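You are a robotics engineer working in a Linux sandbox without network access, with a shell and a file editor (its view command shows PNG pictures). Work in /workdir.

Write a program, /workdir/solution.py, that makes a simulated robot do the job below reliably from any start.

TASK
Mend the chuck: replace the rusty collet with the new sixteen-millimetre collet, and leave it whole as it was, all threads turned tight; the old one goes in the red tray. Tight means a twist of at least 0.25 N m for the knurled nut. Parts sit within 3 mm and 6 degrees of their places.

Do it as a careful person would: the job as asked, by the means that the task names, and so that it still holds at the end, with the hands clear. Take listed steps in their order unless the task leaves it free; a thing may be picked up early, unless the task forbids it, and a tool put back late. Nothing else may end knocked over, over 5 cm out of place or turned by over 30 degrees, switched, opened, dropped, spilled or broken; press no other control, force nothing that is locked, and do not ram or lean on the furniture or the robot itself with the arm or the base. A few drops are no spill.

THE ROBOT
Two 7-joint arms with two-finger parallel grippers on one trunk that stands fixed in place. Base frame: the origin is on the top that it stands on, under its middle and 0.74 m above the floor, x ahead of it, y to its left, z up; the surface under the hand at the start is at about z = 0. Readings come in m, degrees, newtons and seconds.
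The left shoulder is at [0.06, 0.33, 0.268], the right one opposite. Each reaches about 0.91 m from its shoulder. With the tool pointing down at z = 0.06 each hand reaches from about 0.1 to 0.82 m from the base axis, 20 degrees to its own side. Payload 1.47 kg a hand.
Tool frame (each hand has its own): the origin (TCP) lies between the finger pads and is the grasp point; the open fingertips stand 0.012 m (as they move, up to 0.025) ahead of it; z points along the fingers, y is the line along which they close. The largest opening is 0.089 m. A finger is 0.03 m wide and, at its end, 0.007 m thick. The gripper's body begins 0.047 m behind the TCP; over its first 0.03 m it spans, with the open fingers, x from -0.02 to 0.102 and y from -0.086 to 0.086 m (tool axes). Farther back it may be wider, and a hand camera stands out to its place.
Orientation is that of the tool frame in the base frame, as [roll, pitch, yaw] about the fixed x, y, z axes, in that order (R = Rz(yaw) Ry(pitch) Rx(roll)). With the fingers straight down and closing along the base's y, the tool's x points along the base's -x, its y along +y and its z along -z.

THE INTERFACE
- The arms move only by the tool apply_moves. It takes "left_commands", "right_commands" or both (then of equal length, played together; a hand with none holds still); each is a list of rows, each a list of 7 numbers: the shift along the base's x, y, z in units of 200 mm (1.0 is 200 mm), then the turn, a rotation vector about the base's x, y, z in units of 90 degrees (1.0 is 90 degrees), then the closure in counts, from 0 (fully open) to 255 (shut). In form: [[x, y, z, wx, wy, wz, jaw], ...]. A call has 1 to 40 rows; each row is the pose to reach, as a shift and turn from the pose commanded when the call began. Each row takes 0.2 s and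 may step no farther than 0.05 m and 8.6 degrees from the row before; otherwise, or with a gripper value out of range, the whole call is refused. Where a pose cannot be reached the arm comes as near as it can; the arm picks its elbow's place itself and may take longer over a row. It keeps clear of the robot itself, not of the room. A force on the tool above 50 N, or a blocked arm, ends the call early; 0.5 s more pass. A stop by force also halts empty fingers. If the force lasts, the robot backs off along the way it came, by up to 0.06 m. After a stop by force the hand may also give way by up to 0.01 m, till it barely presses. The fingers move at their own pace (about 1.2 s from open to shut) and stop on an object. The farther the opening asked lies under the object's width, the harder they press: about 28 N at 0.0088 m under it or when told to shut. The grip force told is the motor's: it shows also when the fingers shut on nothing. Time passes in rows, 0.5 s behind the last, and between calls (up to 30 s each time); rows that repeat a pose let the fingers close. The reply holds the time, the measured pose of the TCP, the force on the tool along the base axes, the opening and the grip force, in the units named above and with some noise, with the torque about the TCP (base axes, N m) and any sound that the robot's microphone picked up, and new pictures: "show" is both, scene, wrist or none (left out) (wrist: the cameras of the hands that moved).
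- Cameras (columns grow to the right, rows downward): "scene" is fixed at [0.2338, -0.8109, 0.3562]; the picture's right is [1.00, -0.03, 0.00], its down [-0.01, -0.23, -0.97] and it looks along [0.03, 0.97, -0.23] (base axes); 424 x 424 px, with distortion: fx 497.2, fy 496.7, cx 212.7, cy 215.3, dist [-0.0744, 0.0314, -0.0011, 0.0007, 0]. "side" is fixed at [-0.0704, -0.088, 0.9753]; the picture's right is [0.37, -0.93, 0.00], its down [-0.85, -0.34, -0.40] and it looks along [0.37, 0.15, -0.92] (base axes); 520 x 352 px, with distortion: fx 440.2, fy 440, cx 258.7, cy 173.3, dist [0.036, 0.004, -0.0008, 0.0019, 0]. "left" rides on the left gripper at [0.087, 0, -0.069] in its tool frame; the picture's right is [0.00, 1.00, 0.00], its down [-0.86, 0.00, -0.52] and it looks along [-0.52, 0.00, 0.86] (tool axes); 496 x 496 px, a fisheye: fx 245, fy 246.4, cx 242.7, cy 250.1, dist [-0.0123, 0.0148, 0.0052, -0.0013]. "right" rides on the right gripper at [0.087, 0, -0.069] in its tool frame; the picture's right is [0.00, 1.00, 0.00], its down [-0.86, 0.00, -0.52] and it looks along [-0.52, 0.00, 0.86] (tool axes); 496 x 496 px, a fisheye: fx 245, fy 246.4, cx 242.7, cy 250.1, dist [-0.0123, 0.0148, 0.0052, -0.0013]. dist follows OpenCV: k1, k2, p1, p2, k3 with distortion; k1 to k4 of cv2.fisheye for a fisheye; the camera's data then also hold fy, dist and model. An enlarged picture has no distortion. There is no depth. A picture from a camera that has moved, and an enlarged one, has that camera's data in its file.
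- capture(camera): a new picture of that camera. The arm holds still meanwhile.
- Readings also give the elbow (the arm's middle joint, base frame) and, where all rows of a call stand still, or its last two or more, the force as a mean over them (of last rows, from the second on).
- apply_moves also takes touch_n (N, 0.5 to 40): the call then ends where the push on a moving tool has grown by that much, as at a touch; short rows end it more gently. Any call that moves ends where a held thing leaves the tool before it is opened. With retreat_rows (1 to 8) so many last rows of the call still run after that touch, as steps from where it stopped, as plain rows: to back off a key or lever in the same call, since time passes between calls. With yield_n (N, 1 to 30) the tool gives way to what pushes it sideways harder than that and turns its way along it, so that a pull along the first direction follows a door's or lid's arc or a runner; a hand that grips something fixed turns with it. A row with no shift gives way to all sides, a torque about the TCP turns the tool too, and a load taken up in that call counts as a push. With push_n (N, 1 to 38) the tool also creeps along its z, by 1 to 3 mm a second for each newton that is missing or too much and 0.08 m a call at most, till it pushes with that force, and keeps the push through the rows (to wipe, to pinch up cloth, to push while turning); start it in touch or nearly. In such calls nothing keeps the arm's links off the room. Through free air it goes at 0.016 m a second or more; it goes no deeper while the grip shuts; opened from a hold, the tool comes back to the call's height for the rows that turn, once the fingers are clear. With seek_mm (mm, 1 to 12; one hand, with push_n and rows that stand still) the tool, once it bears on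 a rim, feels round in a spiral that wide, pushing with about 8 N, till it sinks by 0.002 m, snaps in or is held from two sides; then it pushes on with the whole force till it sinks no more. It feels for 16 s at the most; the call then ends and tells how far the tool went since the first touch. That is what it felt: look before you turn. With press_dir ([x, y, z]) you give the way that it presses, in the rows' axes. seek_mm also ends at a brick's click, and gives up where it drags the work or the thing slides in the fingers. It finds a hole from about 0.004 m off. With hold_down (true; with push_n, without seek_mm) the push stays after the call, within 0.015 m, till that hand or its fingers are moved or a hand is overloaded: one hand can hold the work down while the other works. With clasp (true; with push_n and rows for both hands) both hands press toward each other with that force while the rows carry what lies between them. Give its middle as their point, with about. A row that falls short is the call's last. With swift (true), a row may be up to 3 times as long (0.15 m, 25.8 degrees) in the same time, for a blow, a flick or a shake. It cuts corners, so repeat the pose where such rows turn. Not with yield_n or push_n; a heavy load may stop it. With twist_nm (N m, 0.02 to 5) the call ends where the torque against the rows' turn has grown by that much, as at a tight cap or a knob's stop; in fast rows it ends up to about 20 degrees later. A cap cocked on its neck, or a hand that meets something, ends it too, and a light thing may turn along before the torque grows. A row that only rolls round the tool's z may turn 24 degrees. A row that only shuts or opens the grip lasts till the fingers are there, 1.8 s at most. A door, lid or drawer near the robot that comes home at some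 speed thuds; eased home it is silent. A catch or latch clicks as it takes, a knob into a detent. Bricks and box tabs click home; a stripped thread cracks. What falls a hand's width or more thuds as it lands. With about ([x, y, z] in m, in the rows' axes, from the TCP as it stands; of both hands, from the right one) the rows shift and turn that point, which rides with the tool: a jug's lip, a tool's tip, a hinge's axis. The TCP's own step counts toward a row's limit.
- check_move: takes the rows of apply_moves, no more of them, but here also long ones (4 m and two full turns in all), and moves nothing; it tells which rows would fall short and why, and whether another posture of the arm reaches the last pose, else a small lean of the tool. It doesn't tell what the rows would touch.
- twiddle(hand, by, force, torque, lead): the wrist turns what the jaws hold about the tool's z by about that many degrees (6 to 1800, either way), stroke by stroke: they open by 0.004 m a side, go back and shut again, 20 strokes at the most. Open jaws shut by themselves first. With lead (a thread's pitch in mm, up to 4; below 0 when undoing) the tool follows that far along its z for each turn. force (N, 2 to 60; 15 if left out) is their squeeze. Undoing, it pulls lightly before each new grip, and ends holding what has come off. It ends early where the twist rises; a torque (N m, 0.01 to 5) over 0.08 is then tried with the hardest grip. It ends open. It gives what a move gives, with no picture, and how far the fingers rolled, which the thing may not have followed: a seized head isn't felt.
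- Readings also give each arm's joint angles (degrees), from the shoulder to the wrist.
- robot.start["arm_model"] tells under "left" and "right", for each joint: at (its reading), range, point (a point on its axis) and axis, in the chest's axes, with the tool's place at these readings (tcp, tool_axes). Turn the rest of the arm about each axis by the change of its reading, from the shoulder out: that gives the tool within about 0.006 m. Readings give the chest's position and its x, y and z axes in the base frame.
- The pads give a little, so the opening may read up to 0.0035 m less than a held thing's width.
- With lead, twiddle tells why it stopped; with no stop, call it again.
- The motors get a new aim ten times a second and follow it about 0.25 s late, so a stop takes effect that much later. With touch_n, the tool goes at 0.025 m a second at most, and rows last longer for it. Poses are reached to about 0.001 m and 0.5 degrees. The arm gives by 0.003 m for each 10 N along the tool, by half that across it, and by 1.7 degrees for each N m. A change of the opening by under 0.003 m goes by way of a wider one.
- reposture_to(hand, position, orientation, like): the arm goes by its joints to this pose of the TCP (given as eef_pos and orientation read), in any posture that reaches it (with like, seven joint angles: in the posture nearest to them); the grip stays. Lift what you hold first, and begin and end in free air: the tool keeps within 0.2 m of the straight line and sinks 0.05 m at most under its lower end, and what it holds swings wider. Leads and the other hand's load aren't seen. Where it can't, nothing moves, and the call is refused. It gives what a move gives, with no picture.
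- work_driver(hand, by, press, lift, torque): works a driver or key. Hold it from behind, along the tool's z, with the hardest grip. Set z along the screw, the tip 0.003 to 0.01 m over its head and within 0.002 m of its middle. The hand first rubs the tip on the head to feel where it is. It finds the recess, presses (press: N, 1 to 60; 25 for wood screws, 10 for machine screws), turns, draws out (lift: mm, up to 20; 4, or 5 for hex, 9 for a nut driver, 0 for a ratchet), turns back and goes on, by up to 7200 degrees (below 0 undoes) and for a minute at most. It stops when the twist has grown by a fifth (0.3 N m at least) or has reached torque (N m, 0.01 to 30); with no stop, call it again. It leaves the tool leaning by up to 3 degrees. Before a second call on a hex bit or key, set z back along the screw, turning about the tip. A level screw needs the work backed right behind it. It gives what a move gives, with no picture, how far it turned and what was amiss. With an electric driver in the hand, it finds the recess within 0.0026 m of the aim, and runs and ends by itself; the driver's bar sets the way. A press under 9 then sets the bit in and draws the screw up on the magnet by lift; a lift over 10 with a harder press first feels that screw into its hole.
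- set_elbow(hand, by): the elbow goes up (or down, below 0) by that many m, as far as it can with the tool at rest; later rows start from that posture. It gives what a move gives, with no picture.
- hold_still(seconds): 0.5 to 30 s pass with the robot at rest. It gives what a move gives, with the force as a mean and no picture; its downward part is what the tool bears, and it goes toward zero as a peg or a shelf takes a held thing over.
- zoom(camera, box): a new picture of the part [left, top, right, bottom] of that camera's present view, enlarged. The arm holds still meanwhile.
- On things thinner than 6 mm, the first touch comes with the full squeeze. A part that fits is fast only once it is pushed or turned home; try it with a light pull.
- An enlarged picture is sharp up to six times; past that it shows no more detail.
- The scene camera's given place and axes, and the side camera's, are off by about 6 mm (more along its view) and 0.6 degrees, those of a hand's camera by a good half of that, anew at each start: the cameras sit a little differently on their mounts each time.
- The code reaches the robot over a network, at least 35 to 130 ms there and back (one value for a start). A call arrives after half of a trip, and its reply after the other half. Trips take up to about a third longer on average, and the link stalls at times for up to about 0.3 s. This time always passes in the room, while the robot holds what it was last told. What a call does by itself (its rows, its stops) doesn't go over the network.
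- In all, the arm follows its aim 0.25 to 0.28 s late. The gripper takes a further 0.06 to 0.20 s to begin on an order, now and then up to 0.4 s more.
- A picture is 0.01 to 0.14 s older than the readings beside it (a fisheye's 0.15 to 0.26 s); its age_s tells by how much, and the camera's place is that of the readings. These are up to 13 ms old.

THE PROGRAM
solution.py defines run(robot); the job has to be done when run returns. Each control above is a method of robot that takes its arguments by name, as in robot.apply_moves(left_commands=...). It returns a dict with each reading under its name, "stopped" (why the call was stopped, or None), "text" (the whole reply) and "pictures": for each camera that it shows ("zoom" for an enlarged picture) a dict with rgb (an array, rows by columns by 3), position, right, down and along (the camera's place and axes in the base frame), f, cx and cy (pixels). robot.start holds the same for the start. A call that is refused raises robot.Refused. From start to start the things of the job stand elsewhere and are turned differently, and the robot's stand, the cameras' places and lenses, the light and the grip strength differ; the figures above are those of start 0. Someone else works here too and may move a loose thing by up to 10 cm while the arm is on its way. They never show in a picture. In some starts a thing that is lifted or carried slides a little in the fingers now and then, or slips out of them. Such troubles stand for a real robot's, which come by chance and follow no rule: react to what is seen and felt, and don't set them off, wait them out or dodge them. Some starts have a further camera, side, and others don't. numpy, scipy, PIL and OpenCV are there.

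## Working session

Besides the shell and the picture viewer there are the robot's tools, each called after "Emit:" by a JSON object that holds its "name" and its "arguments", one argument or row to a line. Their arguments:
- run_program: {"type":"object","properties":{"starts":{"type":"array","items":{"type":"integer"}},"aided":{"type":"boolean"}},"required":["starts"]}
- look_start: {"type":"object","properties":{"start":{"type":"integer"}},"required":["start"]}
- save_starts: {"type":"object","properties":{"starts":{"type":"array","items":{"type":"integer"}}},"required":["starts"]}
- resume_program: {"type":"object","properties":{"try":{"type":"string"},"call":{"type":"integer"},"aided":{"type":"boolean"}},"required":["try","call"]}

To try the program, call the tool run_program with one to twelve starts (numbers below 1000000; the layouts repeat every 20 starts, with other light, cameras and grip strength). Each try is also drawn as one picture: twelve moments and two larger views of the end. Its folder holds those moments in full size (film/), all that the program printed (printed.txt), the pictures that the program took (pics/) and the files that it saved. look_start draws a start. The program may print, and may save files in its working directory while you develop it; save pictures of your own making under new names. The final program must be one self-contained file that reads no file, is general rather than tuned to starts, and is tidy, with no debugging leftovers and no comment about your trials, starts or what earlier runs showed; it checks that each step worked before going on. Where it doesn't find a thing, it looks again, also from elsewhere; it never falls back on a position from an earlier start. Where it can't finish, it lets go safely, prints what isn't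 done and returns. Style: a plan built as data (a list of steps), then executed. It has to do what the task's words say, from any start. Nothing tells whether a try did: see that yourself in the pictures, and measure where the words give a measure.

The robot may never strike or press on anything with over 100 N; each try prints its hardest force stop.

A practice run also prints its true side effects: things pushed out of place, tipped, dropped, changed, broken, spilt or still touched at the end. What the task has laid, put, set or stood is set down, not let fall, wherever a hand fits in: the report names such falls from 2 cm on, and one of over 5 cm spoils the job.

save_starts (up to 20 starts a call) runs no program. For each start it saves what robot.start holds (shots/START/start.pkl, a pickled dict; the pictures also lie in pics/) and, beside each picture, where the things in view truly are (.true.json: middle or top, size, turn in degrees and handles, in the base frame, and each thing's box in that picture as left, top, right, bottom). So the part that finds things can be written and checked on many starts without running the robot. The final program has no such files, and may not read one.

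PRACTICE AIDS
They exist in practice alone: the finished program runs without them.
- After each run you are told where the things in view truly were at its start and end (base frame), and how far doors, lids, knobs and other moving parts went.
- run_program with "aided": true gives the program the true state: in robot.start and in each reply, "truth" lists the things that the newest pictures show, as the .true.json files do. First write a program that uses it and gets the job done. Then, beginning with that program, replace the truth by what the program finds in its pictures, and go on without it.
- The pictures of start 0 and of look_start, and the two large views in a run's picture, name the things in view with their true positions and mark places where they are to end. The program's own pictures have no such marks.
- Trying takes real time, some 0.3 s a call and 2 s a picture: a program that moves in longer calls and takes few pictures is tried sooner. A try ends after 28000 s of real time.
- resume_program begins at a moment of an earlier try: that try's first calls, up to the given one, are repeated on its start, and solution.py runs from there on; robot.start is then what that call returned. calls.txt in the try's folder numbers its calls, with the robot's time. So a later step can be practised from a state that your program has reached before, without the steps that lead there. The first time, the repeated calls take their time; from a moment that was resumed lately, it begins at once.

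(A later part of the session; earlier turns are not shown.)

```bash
        arm.move(pose.backed())
        if not arm.feel(pose.point - arm.pose().point, 4):
            arm.settle(pose)
        elif np.linalg.norm(pose.point - arm.pose().point) > 0.004:
            raise Trouble("the fingers met something on the way in")

    def pick(self, pose, hold):
        """Grip a part and lift it gently."""
        self.planner.failed.append(pose)
        self.reach_for(pose, hold)
        self.close(hold)
        self.planner.failed.pop()
        self.hold = hold
        if self.arm.feel(0.012 * UP, 12):
            raise Trouble(f"the {hold.part.name} does not come along")

    def carry(self, goals):
        """Take the held part to over one of the goals; gives the pose that sets it down there, and the goal."""
        arm, part = self.arm, self.hold.part
        arm.move(arm.pose().shifted((LIFT - 0.012) * UP), stride=0.02)
        for _ in range(4):
            slant = self.hold.slant
            stance = self.planner.best_stance(arm, part, goals(), slant)
            if not stance:
                raise Trouble(f"the {part.name} cannot be set down as it is held")
            goal = stance.place
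            self.take_over(arm, [goal.middle])
            self.travel(self.hold.pose(stance.pose, goal.middle).shifted(LIFT * UP))
            if not self.holds():
                raise Trouble(f"the {part.name} has left the fingers")
            self.look_in_hand()
            if angle_between(slant, self.hold.slant) < 6 and not (self.bench.in_tray(goal.middle) and self.tray_has_moved()):
                askew = np.cross(self.hold.slant, stance.hold.slant)[1]
                return self.hold.pose(stance.pose._replace(lean=stance.pose.lean - np.degrees(askew)), goal.middle), goal
        raise Trouble(f"the {part.name} does not keep still in the fingers")

    def put(self, goals):
        """Set the held part down at one of the goals, and tell which."""
        arm, part = self.arm, self.hold.part
        pose, goal = self.carry(goals)
        arm.move(pose.shifted(LIFT * UP), stride=0.02)
        arm.feel(-(LIFT - 0.012) * UP, 4) or arm.feel(pose.point - 0.008 * UP - arm.pose().point, 4)
        note("lower", arm.pose().point - pose.point, arm.pose().lean, arm.read("ft_force"))
        self.bench.taken[cells_near(goal.middle, 0.025)] = 1
        if not self.holds():
            raise Trouble(f"the {part.name} has left the fingers")
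        if not -0.0075 < arm.pose().point[2] - pose.point[2] < 0.011:
            raise Trouble(f"the {part.name} did not come to rest where it should")
        self.release()
        return goal

    def release(self):
        arm = self.arm
        if self.hold:
            self.seen[self.hold.part] = self.hold.place(arm.pose()).middle
        self.hold = None
        arm.set_fingers(min(arm.gap() + 0.018, WIDEST))
        arm.move(arm.pose().backed(), stride=0.02)

    def bring(self, part, place, goals):
        """Take a part to one of the goals, standing it up or handing it over on the table if need be."""
        for _ in range(8):
            self.bench.mind_clutter(place.middle)
            _, arm, grip, goal = self.planner.next_move(part, place, goals(), self.arm)
            final = any(np.array_equal(goal.middle, end.middle) for end in goals())
            note("move", arm.side, grip.pose, goal, final)
            self.take_over(arm, [place.middle, goal.middle])
            self.travel(grip.pose.backed())
            planned, place = place, self.recognise(part, place.middle, 0.018)
            if not place:
                raise Trouble(f"the {part.name} is no longer where it was")
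            if apart(place.middle, planned.middle) < 0.012 and angle_between(place.axis, planned.axis) < 12:
                turn = wrap(bearing(place.axis) - bearing(planned.axis)) if abs(place.axis[2]) < 0.9 else 0
                pose = grip.pose._replace(heading=grip.pose.heading + turn)
                hold = grip.hold.kept_over(grip.floor, pose, place.middle)
                self.pick(hold.pose(pose, place.middle), hold)
                place = self.put(goals if final else lambda: [goal])
                if final:
                    return
        raise Trouble(f"the {part.name} does not stay as it is put")

    def set_aside(self):
        """Set the held part down on bare table, upright if it can be."""
        arm, (part, _, slant) = self.arm, self.hold
        self.bench.mind_clutter(self.bench.chuck)
        for axes in ([UP], resting_axes(part)[1::3]):
            stance = self.planner.best_stance(arm, part, self.planner.spare_places(arm, part, axes), slant)
            if stance:
                return self.put(lambda: [stance.place])
        raise Trouble(f"there is no room for the {part.name}")

    def let_go(self):
        """Get out of a trouble with empty hands."""
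        arm = self.arm
        try:
            if self.holds() and not arm.feel(0.012 * UP, 12):
                self.set_aside()
        except Trouble as trouble:
            print(f"Could not set the part aside: {trouble}.")
        for _ in range(3):
            if not self.holds() or arm.feel(-0.12 * UP, 4):
                break
        if self.hold or arm.pose().point[2] < 0.14:
            self.release()

    # ------------------------------------------------------------ the thread

    def round_nut(self, height, turn):
        """The pose for gripping the nut on the chuck, turned so far from the arm's own direction."""
        middle = self.at_chuck(height).middle
        return NUT_HOLD.pose(Pose(middle, self.arm.outward(middle) + turn, 0), middle)

    def grip_nut(self, height, turn):
        pose = self.round_nut(height, turn)
        self.travel(pose.backed())
        self.reach_for(pose, NUT_HOLD)
        self.close(NUT_HOLD)

    def regrip_nut(self, height, turn):
        """Let the nut go, turn the hand and grip it again."""
        arm, pose = self.arm, self.round_nut(height, turn)
        arm.set_fingers(NUT_HOLD.opening())
        arm.roll(turn - wrap(arm.pose().heading - arm.outward(pose.point)))
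        arm.settle(pose)
        self.close(NUT_HOLD)

    def unscrew(self, height):
        """Turn the nut back until a light pull lifts it."""
        arm = self.turning_arm()
        self.grip_nut(height, -STROKE / 2)
        for _ in range(10):
            rise = np.clip(NUT_LOOSE - height, 0, PITCH * STROKE / 360)
            arm.roll(STROKE, rise)
            note("stroke", arm.read("ft_force"), arm.read("moment")[2], arm.link.reply["stopped"])
            height += rise
            if rise < 0.001 and not arm.feel(0.012 * UP, 7):
                self.hold = NUT_HOLD
                return
            self.regrip_nut(height, -STROKE / 2)
        raise Trouble("the nut does not come off its thread")

    def twist(self):
        return abs(self.arm.read("moment")[2])

    # ------------------------------------------------------------ the steps

    def survey(self):
        for arm in self.arms:
            rise = 0.38 - arm.read("eef_pos")[2]
            if rise > 0:
                arm.play([(z * UP, np.zeros(3)) for z in np.linspace(0, rise, int(rise / 0.04) + 2)[1:]])
        bench = self.bench
        for left, right in ((-15, 30), (-35, 15), (0, 55)):
            self.left.reposture(self.lookout(self.left, left))
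            self.right.reposture(self.lookout(self.right, right))
            views = [self.eyes[arm].overview() for arm in self.arms]
            bench.leaflet = bench.leaflet or find_leaflet(views)
            bench.tray = bench.tray or find_tray(views)
            for view in views[::-1]:
                bench.remember(view)
            for point in find_chuck(views)[:3] if bench.chuck is None else ():
                guess = Place(level(point, NUT_HOME))
                view = self.eyes[min(self.arms, key=lambda arm: apart(arm.pose().point, point))].close_up(guess.middle)
                fit = fit_part(view, NUT, [guess], 0.02)
                note("chuck", "nut", fit, view)
                if fit.score > GOOD_FIT:
                    bench.chuck = level(fit.middle)
                    break
            if bench.chuck is not None and bench.tray and bench.leaflet:
                break
        if bench.chuck is None or not bench.tray:
            raise Trouble("the chuck or the tray is nowhere to be seen")
        self.seen[NUT] = self.seen[OLD_COLLET] = bench.chuck
        bench.mind_clutter(bench.chuck)

    def calibrate(self):
        """Measure the chuck's axis and each camera's mounting error by looking at the nut from three sides."""
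        for arm in (self.left, self.right):
            eye, guess = self.eyes[arm], self.at_chuck(NUT_HOME)
            rounds = [[Pose(level(guess.middle, 0.147), arm.outward(guess.middle) + turn, lean)
                       for turn in (spread, 0, -spread)] for lean, spread in ((0, 100), (10, 60), (20, 45))]
            poses = next((poses for poses in rounds if all(arm.posture(pose) is not None for pose in poses)), None)
            if eye.chuck is not None or not poses:
                continue
            self.take_over(arm, [guess.middle])
            equations, measured = [], []
            for pose in poses:
                self.travel(pose)
                view = eye.close_up(guess.middle)
                fit = fit_freely(view, NUT, fit_part(view, NUT, [guess], 0.018), tilt=False)
                note("calibrate", "nut", fit, view)
                equations.append(np.c_[np.eye(3)[:, :2], -arm.axes()])
                measured.append(fit.middle - NUT_HOME * UP)
            equations, measured = np.vstack(equations), np.hstack(measured)
            solution = np.linalg.lstsq(equations, measured, rcond=None)[0]
            note("calibrated", solution, np.abs(equations @ solution - measured).max())
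            if np.abs(equations @ solution - measured).max() > 0.0015:
                raise Trouble("the pictures of the chuck disagree")
            self.bench.chuck = eye.chuck = level(solution)
            eye.error = solution[2:]

    def find_new_collet(self):
        self.find(NEW_COLLET)

    def take_nut_off(self):
        place = self.find(NUT)
        if self.bench.on_chuck(place.middle):
            self.unscrew(place.middle[2])
            self.set_aside()

    def chuck_is_open(self):
        return self.look_on_chuck(OLD_COLLET)

    def tray_places(self):
        tray = self.bench.tray
        axes = [UP, -UP] + [tilted(OLD_COLLET.lying, tray.yaw + turn) for turn in range(0, 360, 90)]
        return [resting(OLD_COLLET, level(tray.point, TRAY_FLOOR), axis) for axis in axes]

    def scrap_old_collet(self):
        place = self.find(OLD_COLLET)
        if not self.bench.in_tray(place.middle):
            self.bring(OLD_COLLET, place, self.tray_places)

    def old_collet_in_tray(self):
        return self.bench.in_tray(self.find(OLD_COLLET).middle)

    def is_home(self, place, height, slack):
        """Whether a place is upright on the chuck's axis, and at a height within the slack."""
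        return (place and apart(place.middle, self.bench.chuck) < 0.0028 and angle_between(place.axis, UP) < 6
                and slack[0] < place.middle[2] - height < slack[1])

    def seat_new_collet(self):
        place = self.find(NEW_COLLET)
        if not self.is_home(place, COLLET_HOME, (-0.005, 0.002)):
            self.bring(NEW_COLLET, place, lambda: [self.at_chuck(COLLET_HOME)])

    def new_collet_seated(self):
        return self.is_home(self.look_on_chuck(NEW_COLLET), COLLET_HOME, (-0.005, 0.002))

    def put_nut_on(self):
        place = self.find(NUT)
        if not self.bench.on_chuck(place.middle) or angle_between(place.axis, UP) > 20:
            self.bring(NUT, place, lambda: [self.at_chuck(NUT_LOOSE)])
        self.turning_arm()
        self.grip_nut(NUT_LOOSE + 0.001, 0)
        self.regrip_nut(NUT_LOOSE + 0.001, 90)
        self.release()

    def nut_is_on(self):
        return self.is_home(self.look_on_chuck(NUT), NUT_LOOSE, (-0.006, 0.002))

    def screw_nut_tight(self):
        arm, height = self.turning_arm(), self.seen[NUT][2]
        self.grip_nut(height, STROKE / 2)
        for _ in range(10):
            heading, fall = arm.pose().heading, np.clip(height - NUT_HOME, 0, PITCH * STROKE / 360)
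            stopped = arm.roll(-STROKE, -fall, 22.5 if height > NUT_HOME + 0.002 else 9, twist_nm=0.12)
            turned = (heading - arm.pose().heading + 20) % 360 - 20
            note("stroke", turned, arm.read("ft_force"), arm.read("moment")[2], stopped)
            height -= fall * turned / STROKE
            while stopped and turned < STROKE and self.twist() < TIGHT:
                arm.roll(-3)
                turned += 3
                note("twist", arm.read("moment")[2])
            if self.twist() >= TIGHT:
                return self.release()
            self.regrip_nut(height, STROKE / 2)
        raise Trouble("the nut does not get tight")

    def nut_is_home(self):
        return self.is_home(self.look_on_chuck(NUT), NUT_HOME, (-0.003, 0.0022))

    def withdraw(self):
        self.travel(self.lookout(self.arm, self.arm.outward(self.bench.chuck) - 20 * self.arm.sign))


Step = namedtuple("Step", "what act check attempts")

PLAN = (
    Step("find the chuck and the tray", Job.survey, None, 2),
    Step("measure the chuck with both hands' cameras", Job.calibrate, None, 3),
    Step("find the new collet", Job.find_new_collet, None, 2),
    Step("unscrew the nut and set it aside", Job.take_nut_off, Job.chuck_is_open, 4),
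    Step("put the rusty collet in the red tray", Job.scrap_old_collet, Job.old_collet_in_tray, 8),
    Step("seat the new collet in the chuck", Job.seat_new_collet, Job.new_collet_seated, 8),
    Step("put the nut on its thread", Job.put_nut_on, Job.nut_is_on, 8),
    Step("turn the nut tight", Job.screw_nut_tight, Job.nut_is_home, 3),
    Step("take the hands clear", Job.withdraw, None, 2),
)


def carry_out(job, step):
    """Do a step until its check holds; tells whether it did."""
    for _ in range(step.attempts):
        try:
            note("step", step.what)
            step.act(job)
            if step.check is None or step.check(job):
                return True
            print(f"Could not {step.what}: it does not look right.")
        except Trouble as trouble:
            print(f"Could not {step.what}: {trouble}.")
            try:
                job.let_go()
            except Trouble as worse:
                print(f"Could not let go: {worse}.")
    return False


def run(robot):
    job = Job(robot)
    for number, step in enumerate(PLAN):
        if not carry_out(job, step):
            print("Not done: " + "; ".join(step.what for step in PLAN[number:]) + ".")
            return
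    print("The chuck is mended.")
E
python3 - <<'E'
p='src/d_find.py'; s=open(p).read()
a=s.index('def find_blobs')
s=s[:a]+'''def find_blobs(views, quality, z, radius, near):
    """Places where a patch of some quality stands out from what is round it; clear ones near a point first."""
    around = ring_mean(plan_of(views, "taken", z, unseen=0.5), 2 * radius, 3.2 * radius)
    clearness = ring_mean(plan_of(views, quality, z), 0.0, radius) * (1 - 0.8 * around)
    return peaks(clearness / (1 + (np.linalg.norm(GRID - level(near), axis=-1) / 0.4) ** 2), 0.15)
'''
open(p,'w').write(s)
p='src/z_dev.py'; s=open(p).read()
s=s.replace('isinstance(a, Fit)','isinstance(a, Place)').replace('if t: text','if t and tag != "move": text').replace('t = truth.get(NAMES.get(args[0]))','t = truth.get(NAMES.get(args[0])) if isinstance(args[0], str) else None')
s=s.replace('        else: text.append(str(np.round','        elif isinstance(a, Pose): text.append(f"{a.point} h{a.heading:.0f} l{a.lean:.0f}")\n        else: text.append(str(np.round')
s=s.replace('white=job.eyes[job.arm].white))','white=job.eyes[job.arm].white, extra=args[3:], chuck=job.bench.chuck))')
s=s.replace('''        pickle.dump(LOG, open("log.pkl", "wb"))''','''        with open("log.pkl", "ab") as f: pickle.dump(LOG.pop(), f)''')
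s=s.replace('''    _print(*a, **k)
''','''    if "file" in k or "Could not" not in a[0]: _print(*a, **k)
''')
s+='''
INJECT = 0.0
_follow = Arm.follow
_rng = []
def _slippery(self, poses, **options):
    job = JOB[0]
    if not _rng: _rng.append(np.random.default_rng(int(abs(job.right.chain.tcp.sum() + job.eyes[job.right].lens.position.sum()) * 1e7) + SEED)); _rng.append({})
    rng, count = _rng
    part = job.hold.part if job.hold and self is job.arm else None
    if part and len(poses) > 3 and count.get(part, 0) < LIMIT and rng.random() < INJECT:
        count[part] = count.get(part, 0) + 1
        k = rng.integers(1, len(poses) - 1)
        _follow(self, poses[:k])
        here = self.pose()
        if here.point[2] > 0.085: _follow(self, self.between(here, here._replace(lean=np.clip(here.lean + rng.uniform(-25, 25), -60, 30)), 0.02))
        self.opening = self.gap() + 0.012
        step = poses[k].point - poses[k - 1].point
        self.play([(step * 0.6, np.zeros(3)), (step * 1.2, np.zeros(3))])
        self.set_fingers(0.0)
        note("INJECTED drop", part.name, here)
        return "the held thing left the tool"
    return _follow(self, poses, **options)
Arm.follow = _slippery
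SEED, LIMIT = 0, 1
'''
open(p,'w').write(s)
E
cat > build.sh <<'E'
cd /workdir; cat src/a_head.py src/b_arm.py src/c_view.py src/d_find.py src/e_bench.py src/f_job.py src/z_dev.py > solution.py; echo "$1" >> solution.py; python3 -c "import solution"
E
sh build.sh
```

```text
(no output)
```

Emit:
{"name": "run_program", "arguments": {
  "starts": [6,7],
  "aided": true
}}

```text
start 6: the program ran to its end; ended at 380 s after 180 calls; force stops 0; side effects: none; picture: runs/024_start6/film.png
truly, at the start (base frame, m): sixteen-millimetre collet middle [0.161, -0.137, 0.021], turned -47.0 degrees; knurled nut middle [0.305, -0.11, 0.083], turned -90.0 degrees; rusty collet middle [0.305, -0.11, 0.072], turned -90.0 degrees; red tray top [0.199, 0.216, 0.004], turned -64.0 degrees; collet leaflet middle [0.534, 0.082, 0.133], turned -75.0 degrees; four-millimetre collet middle [0.366, -0.27, 0.029], turned -60.0 degrees; ten-millimetre collet middle [0.393, -0.317, 0.029], turned -43.0 degrees; collet block middle [0.389, -0.319, 0.01], turned -60.0 degrees; scrap tray middle [0.199, 0.216, 0.016], turned -64.0 degrees
truly, at the end (base frame, m): sixteen-millimetre collet middle [0.304, -0.11, 0.072], turned -61.0 degrees; knurled nut middle [0.305, -0.11, 0.082], turned 10.0 degrees; rusty collet middle [0.194, 0.218, 0.025], turned -132.0 degrees; red tray top [0.199, 0.216, 0.004], turned -64.0 degrees; four-millimetre collet middle [0.366, -0.27, 0.029], turned -60.0 degrees; ten-millimetre collet middle [0.393, -0.317, 0.029], turned -43.0 degrees; collet leaflet middle [0.534, 0.082, 0.133], turned -75.0 degrees; collet block middle [0.389, -0.319, 0.01], turned -60.0 degrees
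The chuck is mended.

start 7: the program ran to its end; ended at 231 s after 96 calls; force stops 0; side effects: none; picture: runs/024_start7/film.png
truly, at the start (base frame, m): sixteen-millimetre collet middle [0.26, -0.06, 0.021], turned 82.0 degrees; knurled nut middle [0.255, -0.16, 0.083], turned -90.0 degrees; rusty collet middle [0.255, -0.16, 0.072], turned -90.0 degrees; red tray top [0.222, 0.242, 0.004], turned -54.0 degrees; collet leaflet middle [0.518, -0.013, 0.133], turned -95.0 degrees; ten-millimetre collet middle [0.282, -0.352, 0.029], turned -86.0 degrees; four-millimetre collet middle [0.294, -0.299, 0.029], turned -103.0 degrees; collet block middle [0.278, -0.351, 0.01], turned -103.0 degrees
truly, at the end (base frame, m): sixteen-millimetre collet middle [0.26, -0.06, 0.021], turned 82.0 degrees; knurled nut middle [0.2, 0.041, 0.014], turned 77.0 degrees; rusty collet middle [0.255, -0.16, 0.072], turned -90.0 degrees; red tray top [0.222, 0.242, 0.004], turned -54.0 degrees; four-millimetre collet middle [0.294, -0.299, 0.029], turned -103.0 degrees; ten-millimetre collet middle [0.282, -0.352, 0.029], turned -86.0 degrees; collet block middle [0.278, -0.351, 0.01], turned -103.0 degrees; collet leaflet middle [0.518, -0.013, 0.133], turned -95.0 degrees; scrap tray middle [0.222, 0.242, 0.016], turned -54.0 degrees
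Not done: put the rusty collet in the red tray; seat the new collet in the chuck; put the nut on its thread; turn the nut tight; take the hands clear.
```

```bash
cd /workdir && ls && ls runs | tail -5 && cut -c1-220 runs/024_start7/notes.txt | tail -60
```

```text
build.sh
dev
old
pics
runs
shots
solution.py
src
start0
view
021_start0
022_start0
023_start4
024_start6
024_start7
131.3 r stroke [ 0.7 -0.2  0.3] -0.02 None
140.7 r in hand nut [0.2004 0.0394 0.0515] ax [0.   0.01 1.  ] s 0.50 err [ 0.4 -0.6  0.5] tilt 0 [0.2004 0.0394 0.0517] [-0.0012 -0.0033  1.    ]
146.3 r lower [-0.      0.0014  0.0008] -0.6 [ 0.  -0.1 -1.4]
151.7 r see rusty collet [ 0.2523 -0.1626  0.0675] ax [0.04 0.03 1.  ] s 0.89 err [-2.7 -2.6 -4.5] tilt 0 [ 0.2554 -0.1601  0.083 ] 0.018
151.7 r step put the rusty collet in the red tray
155.2 r see rusty collet [ 0.2532 -0.1626  0.0681] ax [0.03 0.05 1.  ] s 0.91 err [-1.8 -2.6 -3.9] tilt 0 [ 0.2554 -0.1601  0.083 ] 0.018
155.2 r move right [ 0.2538 -0.1621  0.1012] h41 l0 [0.2219 0.2474 0.0245] ax [0. 0. 1.] s 1.00 True
160.8 r STOP stopped in row 5 (left hand): the arm was blocked (forearm on something outside); the commanded pose is now the measured one
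160.8 r TEXT ['the left forearm leant on something, up to 60 N', 'hardest press of base, trunk or arm so far: 60 N', 'stops so far: 1']
160.8 r PRINT Could not put the rusty collet in the red tray: the left arm was stopped: stopped in row 5 (left hand): the arm was blocked (forearm on something outside); the commanded pose is now the measured one.
160.8 r step put the rusty collet in the red tray
162.2 r TEXT ['the left forearm leant on something, up to 17 N', 'hardest press of base, trunk or arm so far: 60 N', 'stops so far: 1']
162.2 r see rusty collet [ 0.2522 -0.1624  0.0678] ax [0.05 0.02 1.  ] s 0.89 err [-2.8 -2.4 -4.2] tilt 0 [ 0.2554 -0.1601  0.083 ] 0.018
162.2 r move right [ 0.2528 -0.1618  0.1012] h41 l0 [0.2219 0.2474 0.0245] ax [0. 0. 1.] s 1.00 True
169.0 r STOP stopped in row 3 (left hand): the arm was blocked (forearm on something outside); the commanded pose is now the measured one
169.0 r TEXT ['the left forearm leant on something, up to 38 N', 'hardest press of base, trunk or arm so far: 60 N', 'stops so far: 2']
169.0 r PRINT Could not put the rusty collet in the red tray: the left arm was stopped: stopped in row 3 (left hand): the arm was blocked (forearm on something outside); the commanded pose is now the measured one.
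169.0 r step put the rusty collet in the red tray
170.4 r TEXT ['hardest press of base, trunk or arm so far: 60 N', 'stops so far: 2']
170.4 r see rusty collet [ 0.2523 -0.1625  0.0678] ax [0.05 0.02 1.  ] s 0.91 err [-2.7 -2.5 -4.2] tilt 0 [ 0.2554 -0.1601  0.083 ] 0.018
170.4 r move right [ 0.2529 -0.162   0.1012] h41 l0 [0.2219 0.2474 0.0245] ax [0. 0. 1.] s 1.00 True
177.7 r STOP stopped in row 3 (left hand): the arm was blocked (forearm on something outside); the commanded pose is now the measured one
177.7 r TEXT ['the left forearm leant on something, up to 56 N', 'hardest press of base, trunk or arm so far: 60 N', 'stops so far: 3']
177.7 r PRINT Could not put the rusty collet in the red tray: the left arm was stopped: stopped in row 3 (left hand): the arm was blocked (forearm on something outside); the commanded pose is now the measured one.
177.7 r step put the rusty collet in the red tray
179.1 r TEXT ['hardest press of base, trunk or arm so far: 60 N', 'stops so far: 3']
179.1 r see rusty collet [ 0.2524 -0.1629  0.067 ] ax [0.03 0.05 1.  ] s 0.89 err [-2.6 -2.9 -5. ] tilt 0 [ 0.2554 -0.1601  0.083 ] 0.018
179.1 r move right [ 0.253  -0.1624  0.1012] h41 l0 [0.2219 0.2474 0.0245] ax [0. 0. 1.] s 1.00 True
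186.9 r STOP stopped in row 3 (left hand): the arm was blocked (forearm on something outside); the commanded pose is now the measured one
186.9 r TEXT ['the left forearm leant on something, up to 100 N', 'hardest press of base, trunk or arm so far: 91 N', 'stops so far: 4']
186.9 r PRINT Could not put the rusty collet in the red tray: the left arm was stopped: stopped in row 3 (left hand): the arm was blocked (forearm on something outside); the commanded pose is now the measured one.
186.9 r step put the rusty collet in the red tray
188.3 r TEXT ['hardest press of base, trunk or arm so far: 91 N', 'stops so far: 4']
188.3 r see rusty collet [ 0.2525 -0.163   0.0676] ax [0.03 0.05 1.  ] s 0.89 err [-2.5 -3.  -4.4] tilt 0 [ 0.2554 -0.1601  0.083 ] 0.018
188.3 r move right [ 0.2531 -0.1625  0.1012] h41 l0 [0.2219 0.2474 0.0245] ax [0. 0. 1.] s 1.00 True
193.3 r STOP stopped in row 3 (left hand): the arm was blocked (forearm on something outside); the commanded pose is now the measured one
193.3 r TEXT ['the left forearm leant on something, up to 35 N', 'hardest press of base, trunk or arm so far: 91 N', 'stops so far: 5']
193.3 r PRINT Could not put the rusty collet in the red tray: the left arm was stopped: stopped in row 3 (left hand): the arm was blocked (forearm on something outside); the commanded pose is now the measured one.
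193.3 r step put the rusty collet in the red tray
194.7 r TEXT ['the left forearm leant on something, up to 7 N', 'hardest press of base, trunk or arm so far: 91 N', 'stops so far: 5']
194.7 r see rusty collet [ 0.2524 -0.1632  0.0676] ax [0.03 0.05 1.  ] s 0.89 err [-2.6 -3.2 -4.4] tilt 0 [ 0.2554 -0.1601  0.083 ] 0.018
194.7 r move right [ 0.253  -0.1627  0.1012] h41 l0 [0.2219 0.2474 0.0245] ax [0. 0. 1.] s 1.00 True
205.4 r STOP stopped in row 3 (left hand): the arm was blocked (forearm on something outside); the commanded pose is now the measured one
205.4 r TEXT ['the left forearm leant on something, up to 42 N', 'hardest press of base, trunk or arm so far: 91 N', 'stops so far: 6']
205.4 r PRINT Could not put the rusty collet in the red tray: the left arm was stopped: stopped in row 3 (left hand): the arm was blocked (forearm on something outside); the commanded pose is now the measured one.
205.4 r step put the rusty collet in the red tray
206.8 r TEXT ['the left forearm leant on something, up to 14 N', 'hardest press of base, trunk or arm so far: 91 N', 'stops so far: 6']
206.8 r see rusty collet [ 0.2523 -0.1622  0.0679] ax [0.05 0.02 1.  ] s 0.91 err [-2.7 -2.2 -4.1] tilt 0 [ 0.2554 -0.1601  0.083 ] 0.018
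206.8 r move right [ 0.2529 -0.1617  0.1012] h41 l0 [0.2219 0.2474 0.0245] ax [0. 0. 1.] s 1.00 True
218.6 r STOP stopped in row 3 (left hand): the arm was blocked (forearm on something outside); the commanded pose is now the measured one
218.6 r TEXT ['the left forearm leant on something, up to 60 N', 'hardest press of base, trunk or arm so far: 91 N', 'stops so far: 7']
218.6 r PRINT Could not put the rusty collet in the red tray: the left arm was stopped: stopped in row 3 (left hand): the arm was blocked (forearm on something outside); the commanded pose is now the measured one.
218.6 r step put the rusty collet in the red tray
220.0 r TEXT ['hardest press of base, trunk or arm so far: 91 N', 'stops so far: 7']
220.0 r see rusty collet [ 0.2522 -0.1626  0.0676] ax [0.04 0.03 1.  ] s 0.88 err [-2.8 -2.6 -4.4] tilt 0 [ 0.2554 -0.1601  0.083 ] 0.018
220.0 r move right [ 0.2528 -0.1621  0.1012] h41 l0 [0.2219 0.2474 0.0245] ax [0. 0. 1.] s 1.00 True
231.2 r STOP stopped in row 4 (left hand): the arm was blocked (forearm on something outside); the commanded pose is now the measured one
231.2 r TEXT ['the left forearm leant on something, up to 46 N', 'hardest press of base, trunk or arm so far: 91 N', 'stops so far: 8']
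231.2 r PRINT Could not put the rusty collet in the red tray: the left arm was stopped: stopped in row 4 (left hand): the arm was blocked (forearm on something outside); the commanded pose is now the measured one.
231.2 r PRINT Not done: put the rusty collet in the red tray; seat the new collet in the chuck; put the nut on its thread; turn the nut tight; take the hands clear.
```

```bash
cd /workdir && wc -l src/*.py && cat src/a_head.py src/b_arm.py
```

```text
   50 src/a_head.py
  198 src/b_arm.py
  205 src/c_view.py
  128 src/d_find.py
  245 src/e_bench.py
  526 src/f_job.py
   69 src/z_dev.py
 1421 total
"""Replace the rusty collet of the chuck by the new 16 mm collet.

Lengths are in metres and angles in degrees, in the robot's base frame.
"""
from collections import namedtuple
from itertools import product

import cv2
import numpy as np
from scipy import ndimage
from scipy.spatial.transform import Rotation

UP = np.array([0.0, 0.0, 1.0])


class Trouble(Exception):
    """A step did not go as expected."""


def unit(angle):
    """The level unit vector at this angle from the base's x."""
    return np.array([np.cos(np.radians(angle)), np.sin(np.radians(angle)), 0.0])


def bearing(vector):
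    return np.degrees(np.arctan2(vector[1], vector[0]))


def tilted(tilt, heading):
    """The upright unit vector after it is tipped by the tilt towards the heading."""
    return np.sin(np.radians(tilt)) * unit(heading) + np.cos(np.radians(tilt)) * UP


def angle_between(a, b):
    return np.degrees(np.arccos(np.clip(a @ b, -1, 1)))


def wrap(angle):
    return (angle + 180) % 360 - 180


def level(point, z=0.0):
    """The point at height z over or under this one."""
    return np.array([point[0], point[1], z])


def apart(a, b):
    """The level distance between two points."""
    return np.hypot(a[0] - b[0], a[1] - b[1])


# ---------------------------------------------------------------- the arms

WIDEST, BACK_OFF = 0.089, 0.045
HAND_BALLS = np.array([          # x, y, z and radius in the tool frame
    [0.087, 0.0, -0.069, 0.024], [0.055, 0.0, -0.1, 0.02],
    [0.0, 0.025, -0.1, 0.035], [0.0, -0.025, -0.1, 0.035],
    [0.0, 0.0, -0.15, 0.055], [0.0, 0.0, -0.21, 0.05], [0.0, 0.0, -0.27, 0.055]])
FINGER_BALLS = np.array([        # the same, with y counted from the pad
    [0.008, 0.004, 0.016, 0.008], [-0.008, 0.004, 0.016, 0.008],
    [0.0, 0.008, -0.008, 0.016], [0.0, 0.02, -0.045, 0.022]])


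class Pose(namedtuple("Pose", "point heading lean")):
    """A pose of the tool: its camera stands out towards the heading and dips by the lean."""

    def axes(self):
        return Rotation.from_euler("xyz", [180, self.lean, self.heading], degrees=True).as_matrix()

    def at(self, z):
        return self._replace(point=level(self.point, z))

    def shifted(self, shift):
        return self._replace(point=self.point + shift)

    def backed(self):
        """The pose from which the hand looks at a grip and goes in for it."""
        return self.shifted(BACK_OFF * tilted(self.lean / 2, self.heading))


class Link:
    """The robot with its newest readings."""

    def __init__(self, robot):
        self.robot = robot
        self.reply = dict(robot.start)

    def call(self, control, **arguments):
        try:
            self.reply.update(getattr(self.robot, control)(**arguments))
        except self.robot.Refused as refusal:
            raise Trouble(f"{control} was refused: {refusal}")
        return self.reply


class Chain:
    """The joints of one arm."""

    def __init__(self, start, side):
        model = start["arm_model"][side]
        chest, origin = np.array(start["chest axes"]), np.array(start["chest position"])
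        self.zero = np.array(model["at"])
        self.points = np.array(model["point"]) @ chest + origin
        self.axes = np.array(model["axis"]) @ chest
        self.tcp = np.array(model["tcp"]) @ chest + origin
        self.tool = (np.array(model["tool_axes"]) @ chest).T

    def forward(self, angles):
        """The tool's place and axes, and a point on and the axis of each joint."""
        turns = Rotation.from_rotvec(self.axes * (angles - self.zero)[:, None], degrees=True)
        whole, shift, points, axes = np.eye(3), np.zeros(3), [], []
        for turn, point, axis in zip(turns.as_matrix(), self.points, self.axes):
            points.append(whole @ point + shift)
            axes.append(whole @ axis)
            shift = shift + whole @ (point - turn @ point)
            whole = whole @ turn
        return whole @ self.tcp + shift, whole @ self.tool, np.array(points), np.array(axes)

    def inverse(self, pose, guess):
        """Joint angles for the pose with the third joint as in the guess, or None."""
        angles, free, goal = np.array(guess, float), [0, 1, 3, 4, 5, 6], pose.axes()
        for _ in range(25):
            tcp, tool, points, axes = self.forward(angles)
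            error = np.r_[pose.point - tcp, 0.3 * Rotation.from_matrix(goal @ tool.T).as_rotvec()]
            if np.abs(error).max() < 5e-4:
                return angles
            slope = np.vstack([np.cross(axes, tcp - points).T, 0.3 * axes.T])[:, free]
            step = np.degrees(np.linalg.solve(slope.T @ slope + 1e-4 * np.eye(6), slope.T @ error))
            angles[free] += step * min(1, 25 / np.abs(step).max())
        return None


class Arm:
    """One arm with its gripper and camera. It always works with the elbow over its column."""

    def __init__(self, link, side):
        self.link, self.side = link, side
        self.sign = 1 if side == "right" else -1
        self.chain = Chain(link.reply, side)
        self.base = level(self.chain.points[0])
        self.opening = WIDEST

    def read(self, name):
        return np.array(self.link.reply[f"{self.side}_{name}"], float)

    def axes(self):
        return Rotation.from_euler("xyz", self.read("orientation"), degrees=True).as_matrix()

    def pose(self):
        x, y, z = self.axes().T
        return Pose(self.read("eef_pos"), bearing([-y[1], y[0]]), np.degrees(np.arctan2(-x[2], -z[2])))

    def gap(self):
        return float(self.read("finger_gap"))

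    def outward(self, point):
        """The direction from the arm's column to the point."""
        return bearing(point - self.base)

    def posture(self, pose):
        """The joint angles that reach the pose with ease, or None."""
        outward = self.outward(pose.point)
        wrist = -self.sign * wrap(pose.heading - outward)
        flat = max(-pose.lean, 0) / 60         # a flat hand needs the elbow's help and more of the wrist
        elbow = 35 * flat * np.sin(np.radians(wrist))
        angles = self.chain.inverse(pose, [self.sign * outward - elbow, 0, elbow, 130, 0, 50, wrist])
        if angles is None or not (-42 < angles[1] < 100 and 40 < angles[3] < 174):
            return None
        return angles if abs(angles[4]) < 100 and angles[5] > -80 and abs(angles[6]) < 142 + 24 * flat else None

    def balls(self, pose, opening):
        """Centres and radii of balls that fill the hand and, roughly, the forearm."""
        finger = FINGER_BALLS + [0, opening / 2, 0, 0]
        balls = np.vstack([finger, finger * [1, -1, 1, 1], HAND_BALLS])
        centres = pose.point + balls[:, :3] @ pose.axes().T
        forearm = np.linspace(centres[-1], level(self.base, 0.56), 6)[1:4]
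        return np.vstack([centres, forearm]), np.r_[balls[:, 3], [0.05] * 3]

    def between(self, start, end, stride):
        """Poses from start to end, swinging round the column."""
        def polar(pose):
            outward = self.outward(pose.point)
            return np.array([apart(pose.point, self.base), outward, pose.point[2],
                             wrap(pose.heading - outward), pose.lean])

        a, b = polar(start), polar(end)
        reach, swing, rise, roll, lean = b - a
        length = np.linalg.norm([reach, np.radians(swing) * max(a[0], b[0]), rise])
        count = int(np.ceil(max(length / stride, np.hypot(swing + roll, lean) / 7.5, 1e-6)))
        return [Pose(self.base + r * unit(outward) + z * UP, outward + heading, lean)
                for r, outward, z, heading, lean in np.linspace(a, b, count + 1)[1:]]

    def play(self, rows, **options):
        """Play rows of shift and rotation vector; tells why they were stopped, if so."""
        closure = 255 * (1 - self.opening / WIDEST)
        rows = [[float(v) for v in (*np.divide(shift, 0.2), *np.divide(turn, 90), closure)]
                for shift, turn in rows]
        return self.link.call("apply_moves", **{f"{self.side}_commands": rows}, **options)["stopped"]

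    def follow(self, poses, **options):
        for first in range(0, len(poses), 20):
            here, axes = self.read("eef_pos"), self.axes()
            rows = [(pose.point - here, Rotation.from_matrix(pose.axes() @ axes.T).as_rotvec(degrees=True))
                    for pose in poses[first:first + 20]]
            stopped = self.play(rows + rows[-1:], **options)
            if stopped:
                return stopped
        return None

    def move(self, *stations, stride=0.04):
        """Go through the stations in free air."""
        starts = (self.pose(),) + stations
        stopped = self.follow([pose for a, b in zip(starts, stations) for pose in self.between(a, b, stride)])
        if stopped:
            raise Trouble(f"the {self.side} arm was stopped: {stopped}")
        if np.linalg.norm(self.read("eef_pos") - stations[-1].point) > 0.012:
            raise Trouble(f"the {self.side} arm fell short")

    def settle(self, pose):
        """Reach a pose near by as exactly as the arm can."""
        for _ in range(2):
            if np.linalg.norm(self.read("eef_pos") - pose.point) < 0.0007:
                return
            self.move(pose, stride=0.015)

    def feel(self, shift, force):
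        """Go straight and slowly until something resists; tells whether something did."""
        shares = np.linspace(0, 1, int(np.linalg.norm(shift) / 0.004) + 2)[1:]
        return bool(self.play([(shift * share, np.zeros(3)) for share in shares], touch_n=force))

    def roll(self, angle, rise=0.0, stride=22.5, **options):
        """Turn about the upright; tells whether the twist stopped it."""
        shares = np.linspace(0, 1, int(np.ceil(abs(angle) / stride)) + 1)[1:]
        return bool(self.play([(UP * rise * share, UP * angle * share) for share in shares], **options))

    def set_fingers(self, opening):
        self.opening = opening
        self.play([(np.zeros(3), np.zeros(3))])
        return self.gap()

    def reposture(self, pose):
        """Swing by the joints to the easy posture for a pose high over the table."""
        self.link.call("reposture_to", hand=self.side, position=pose.point.tolist(),
                       orientation=[180.0, float(pose.lean), float(wrap(pose.heading))],
                       like=self.posture(pose).tolist())
        if self.link.reply["stopped"]:
            raise Trouble(f"the {self.side} arm was stopped: {self.link.reply['stopped']}")
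```

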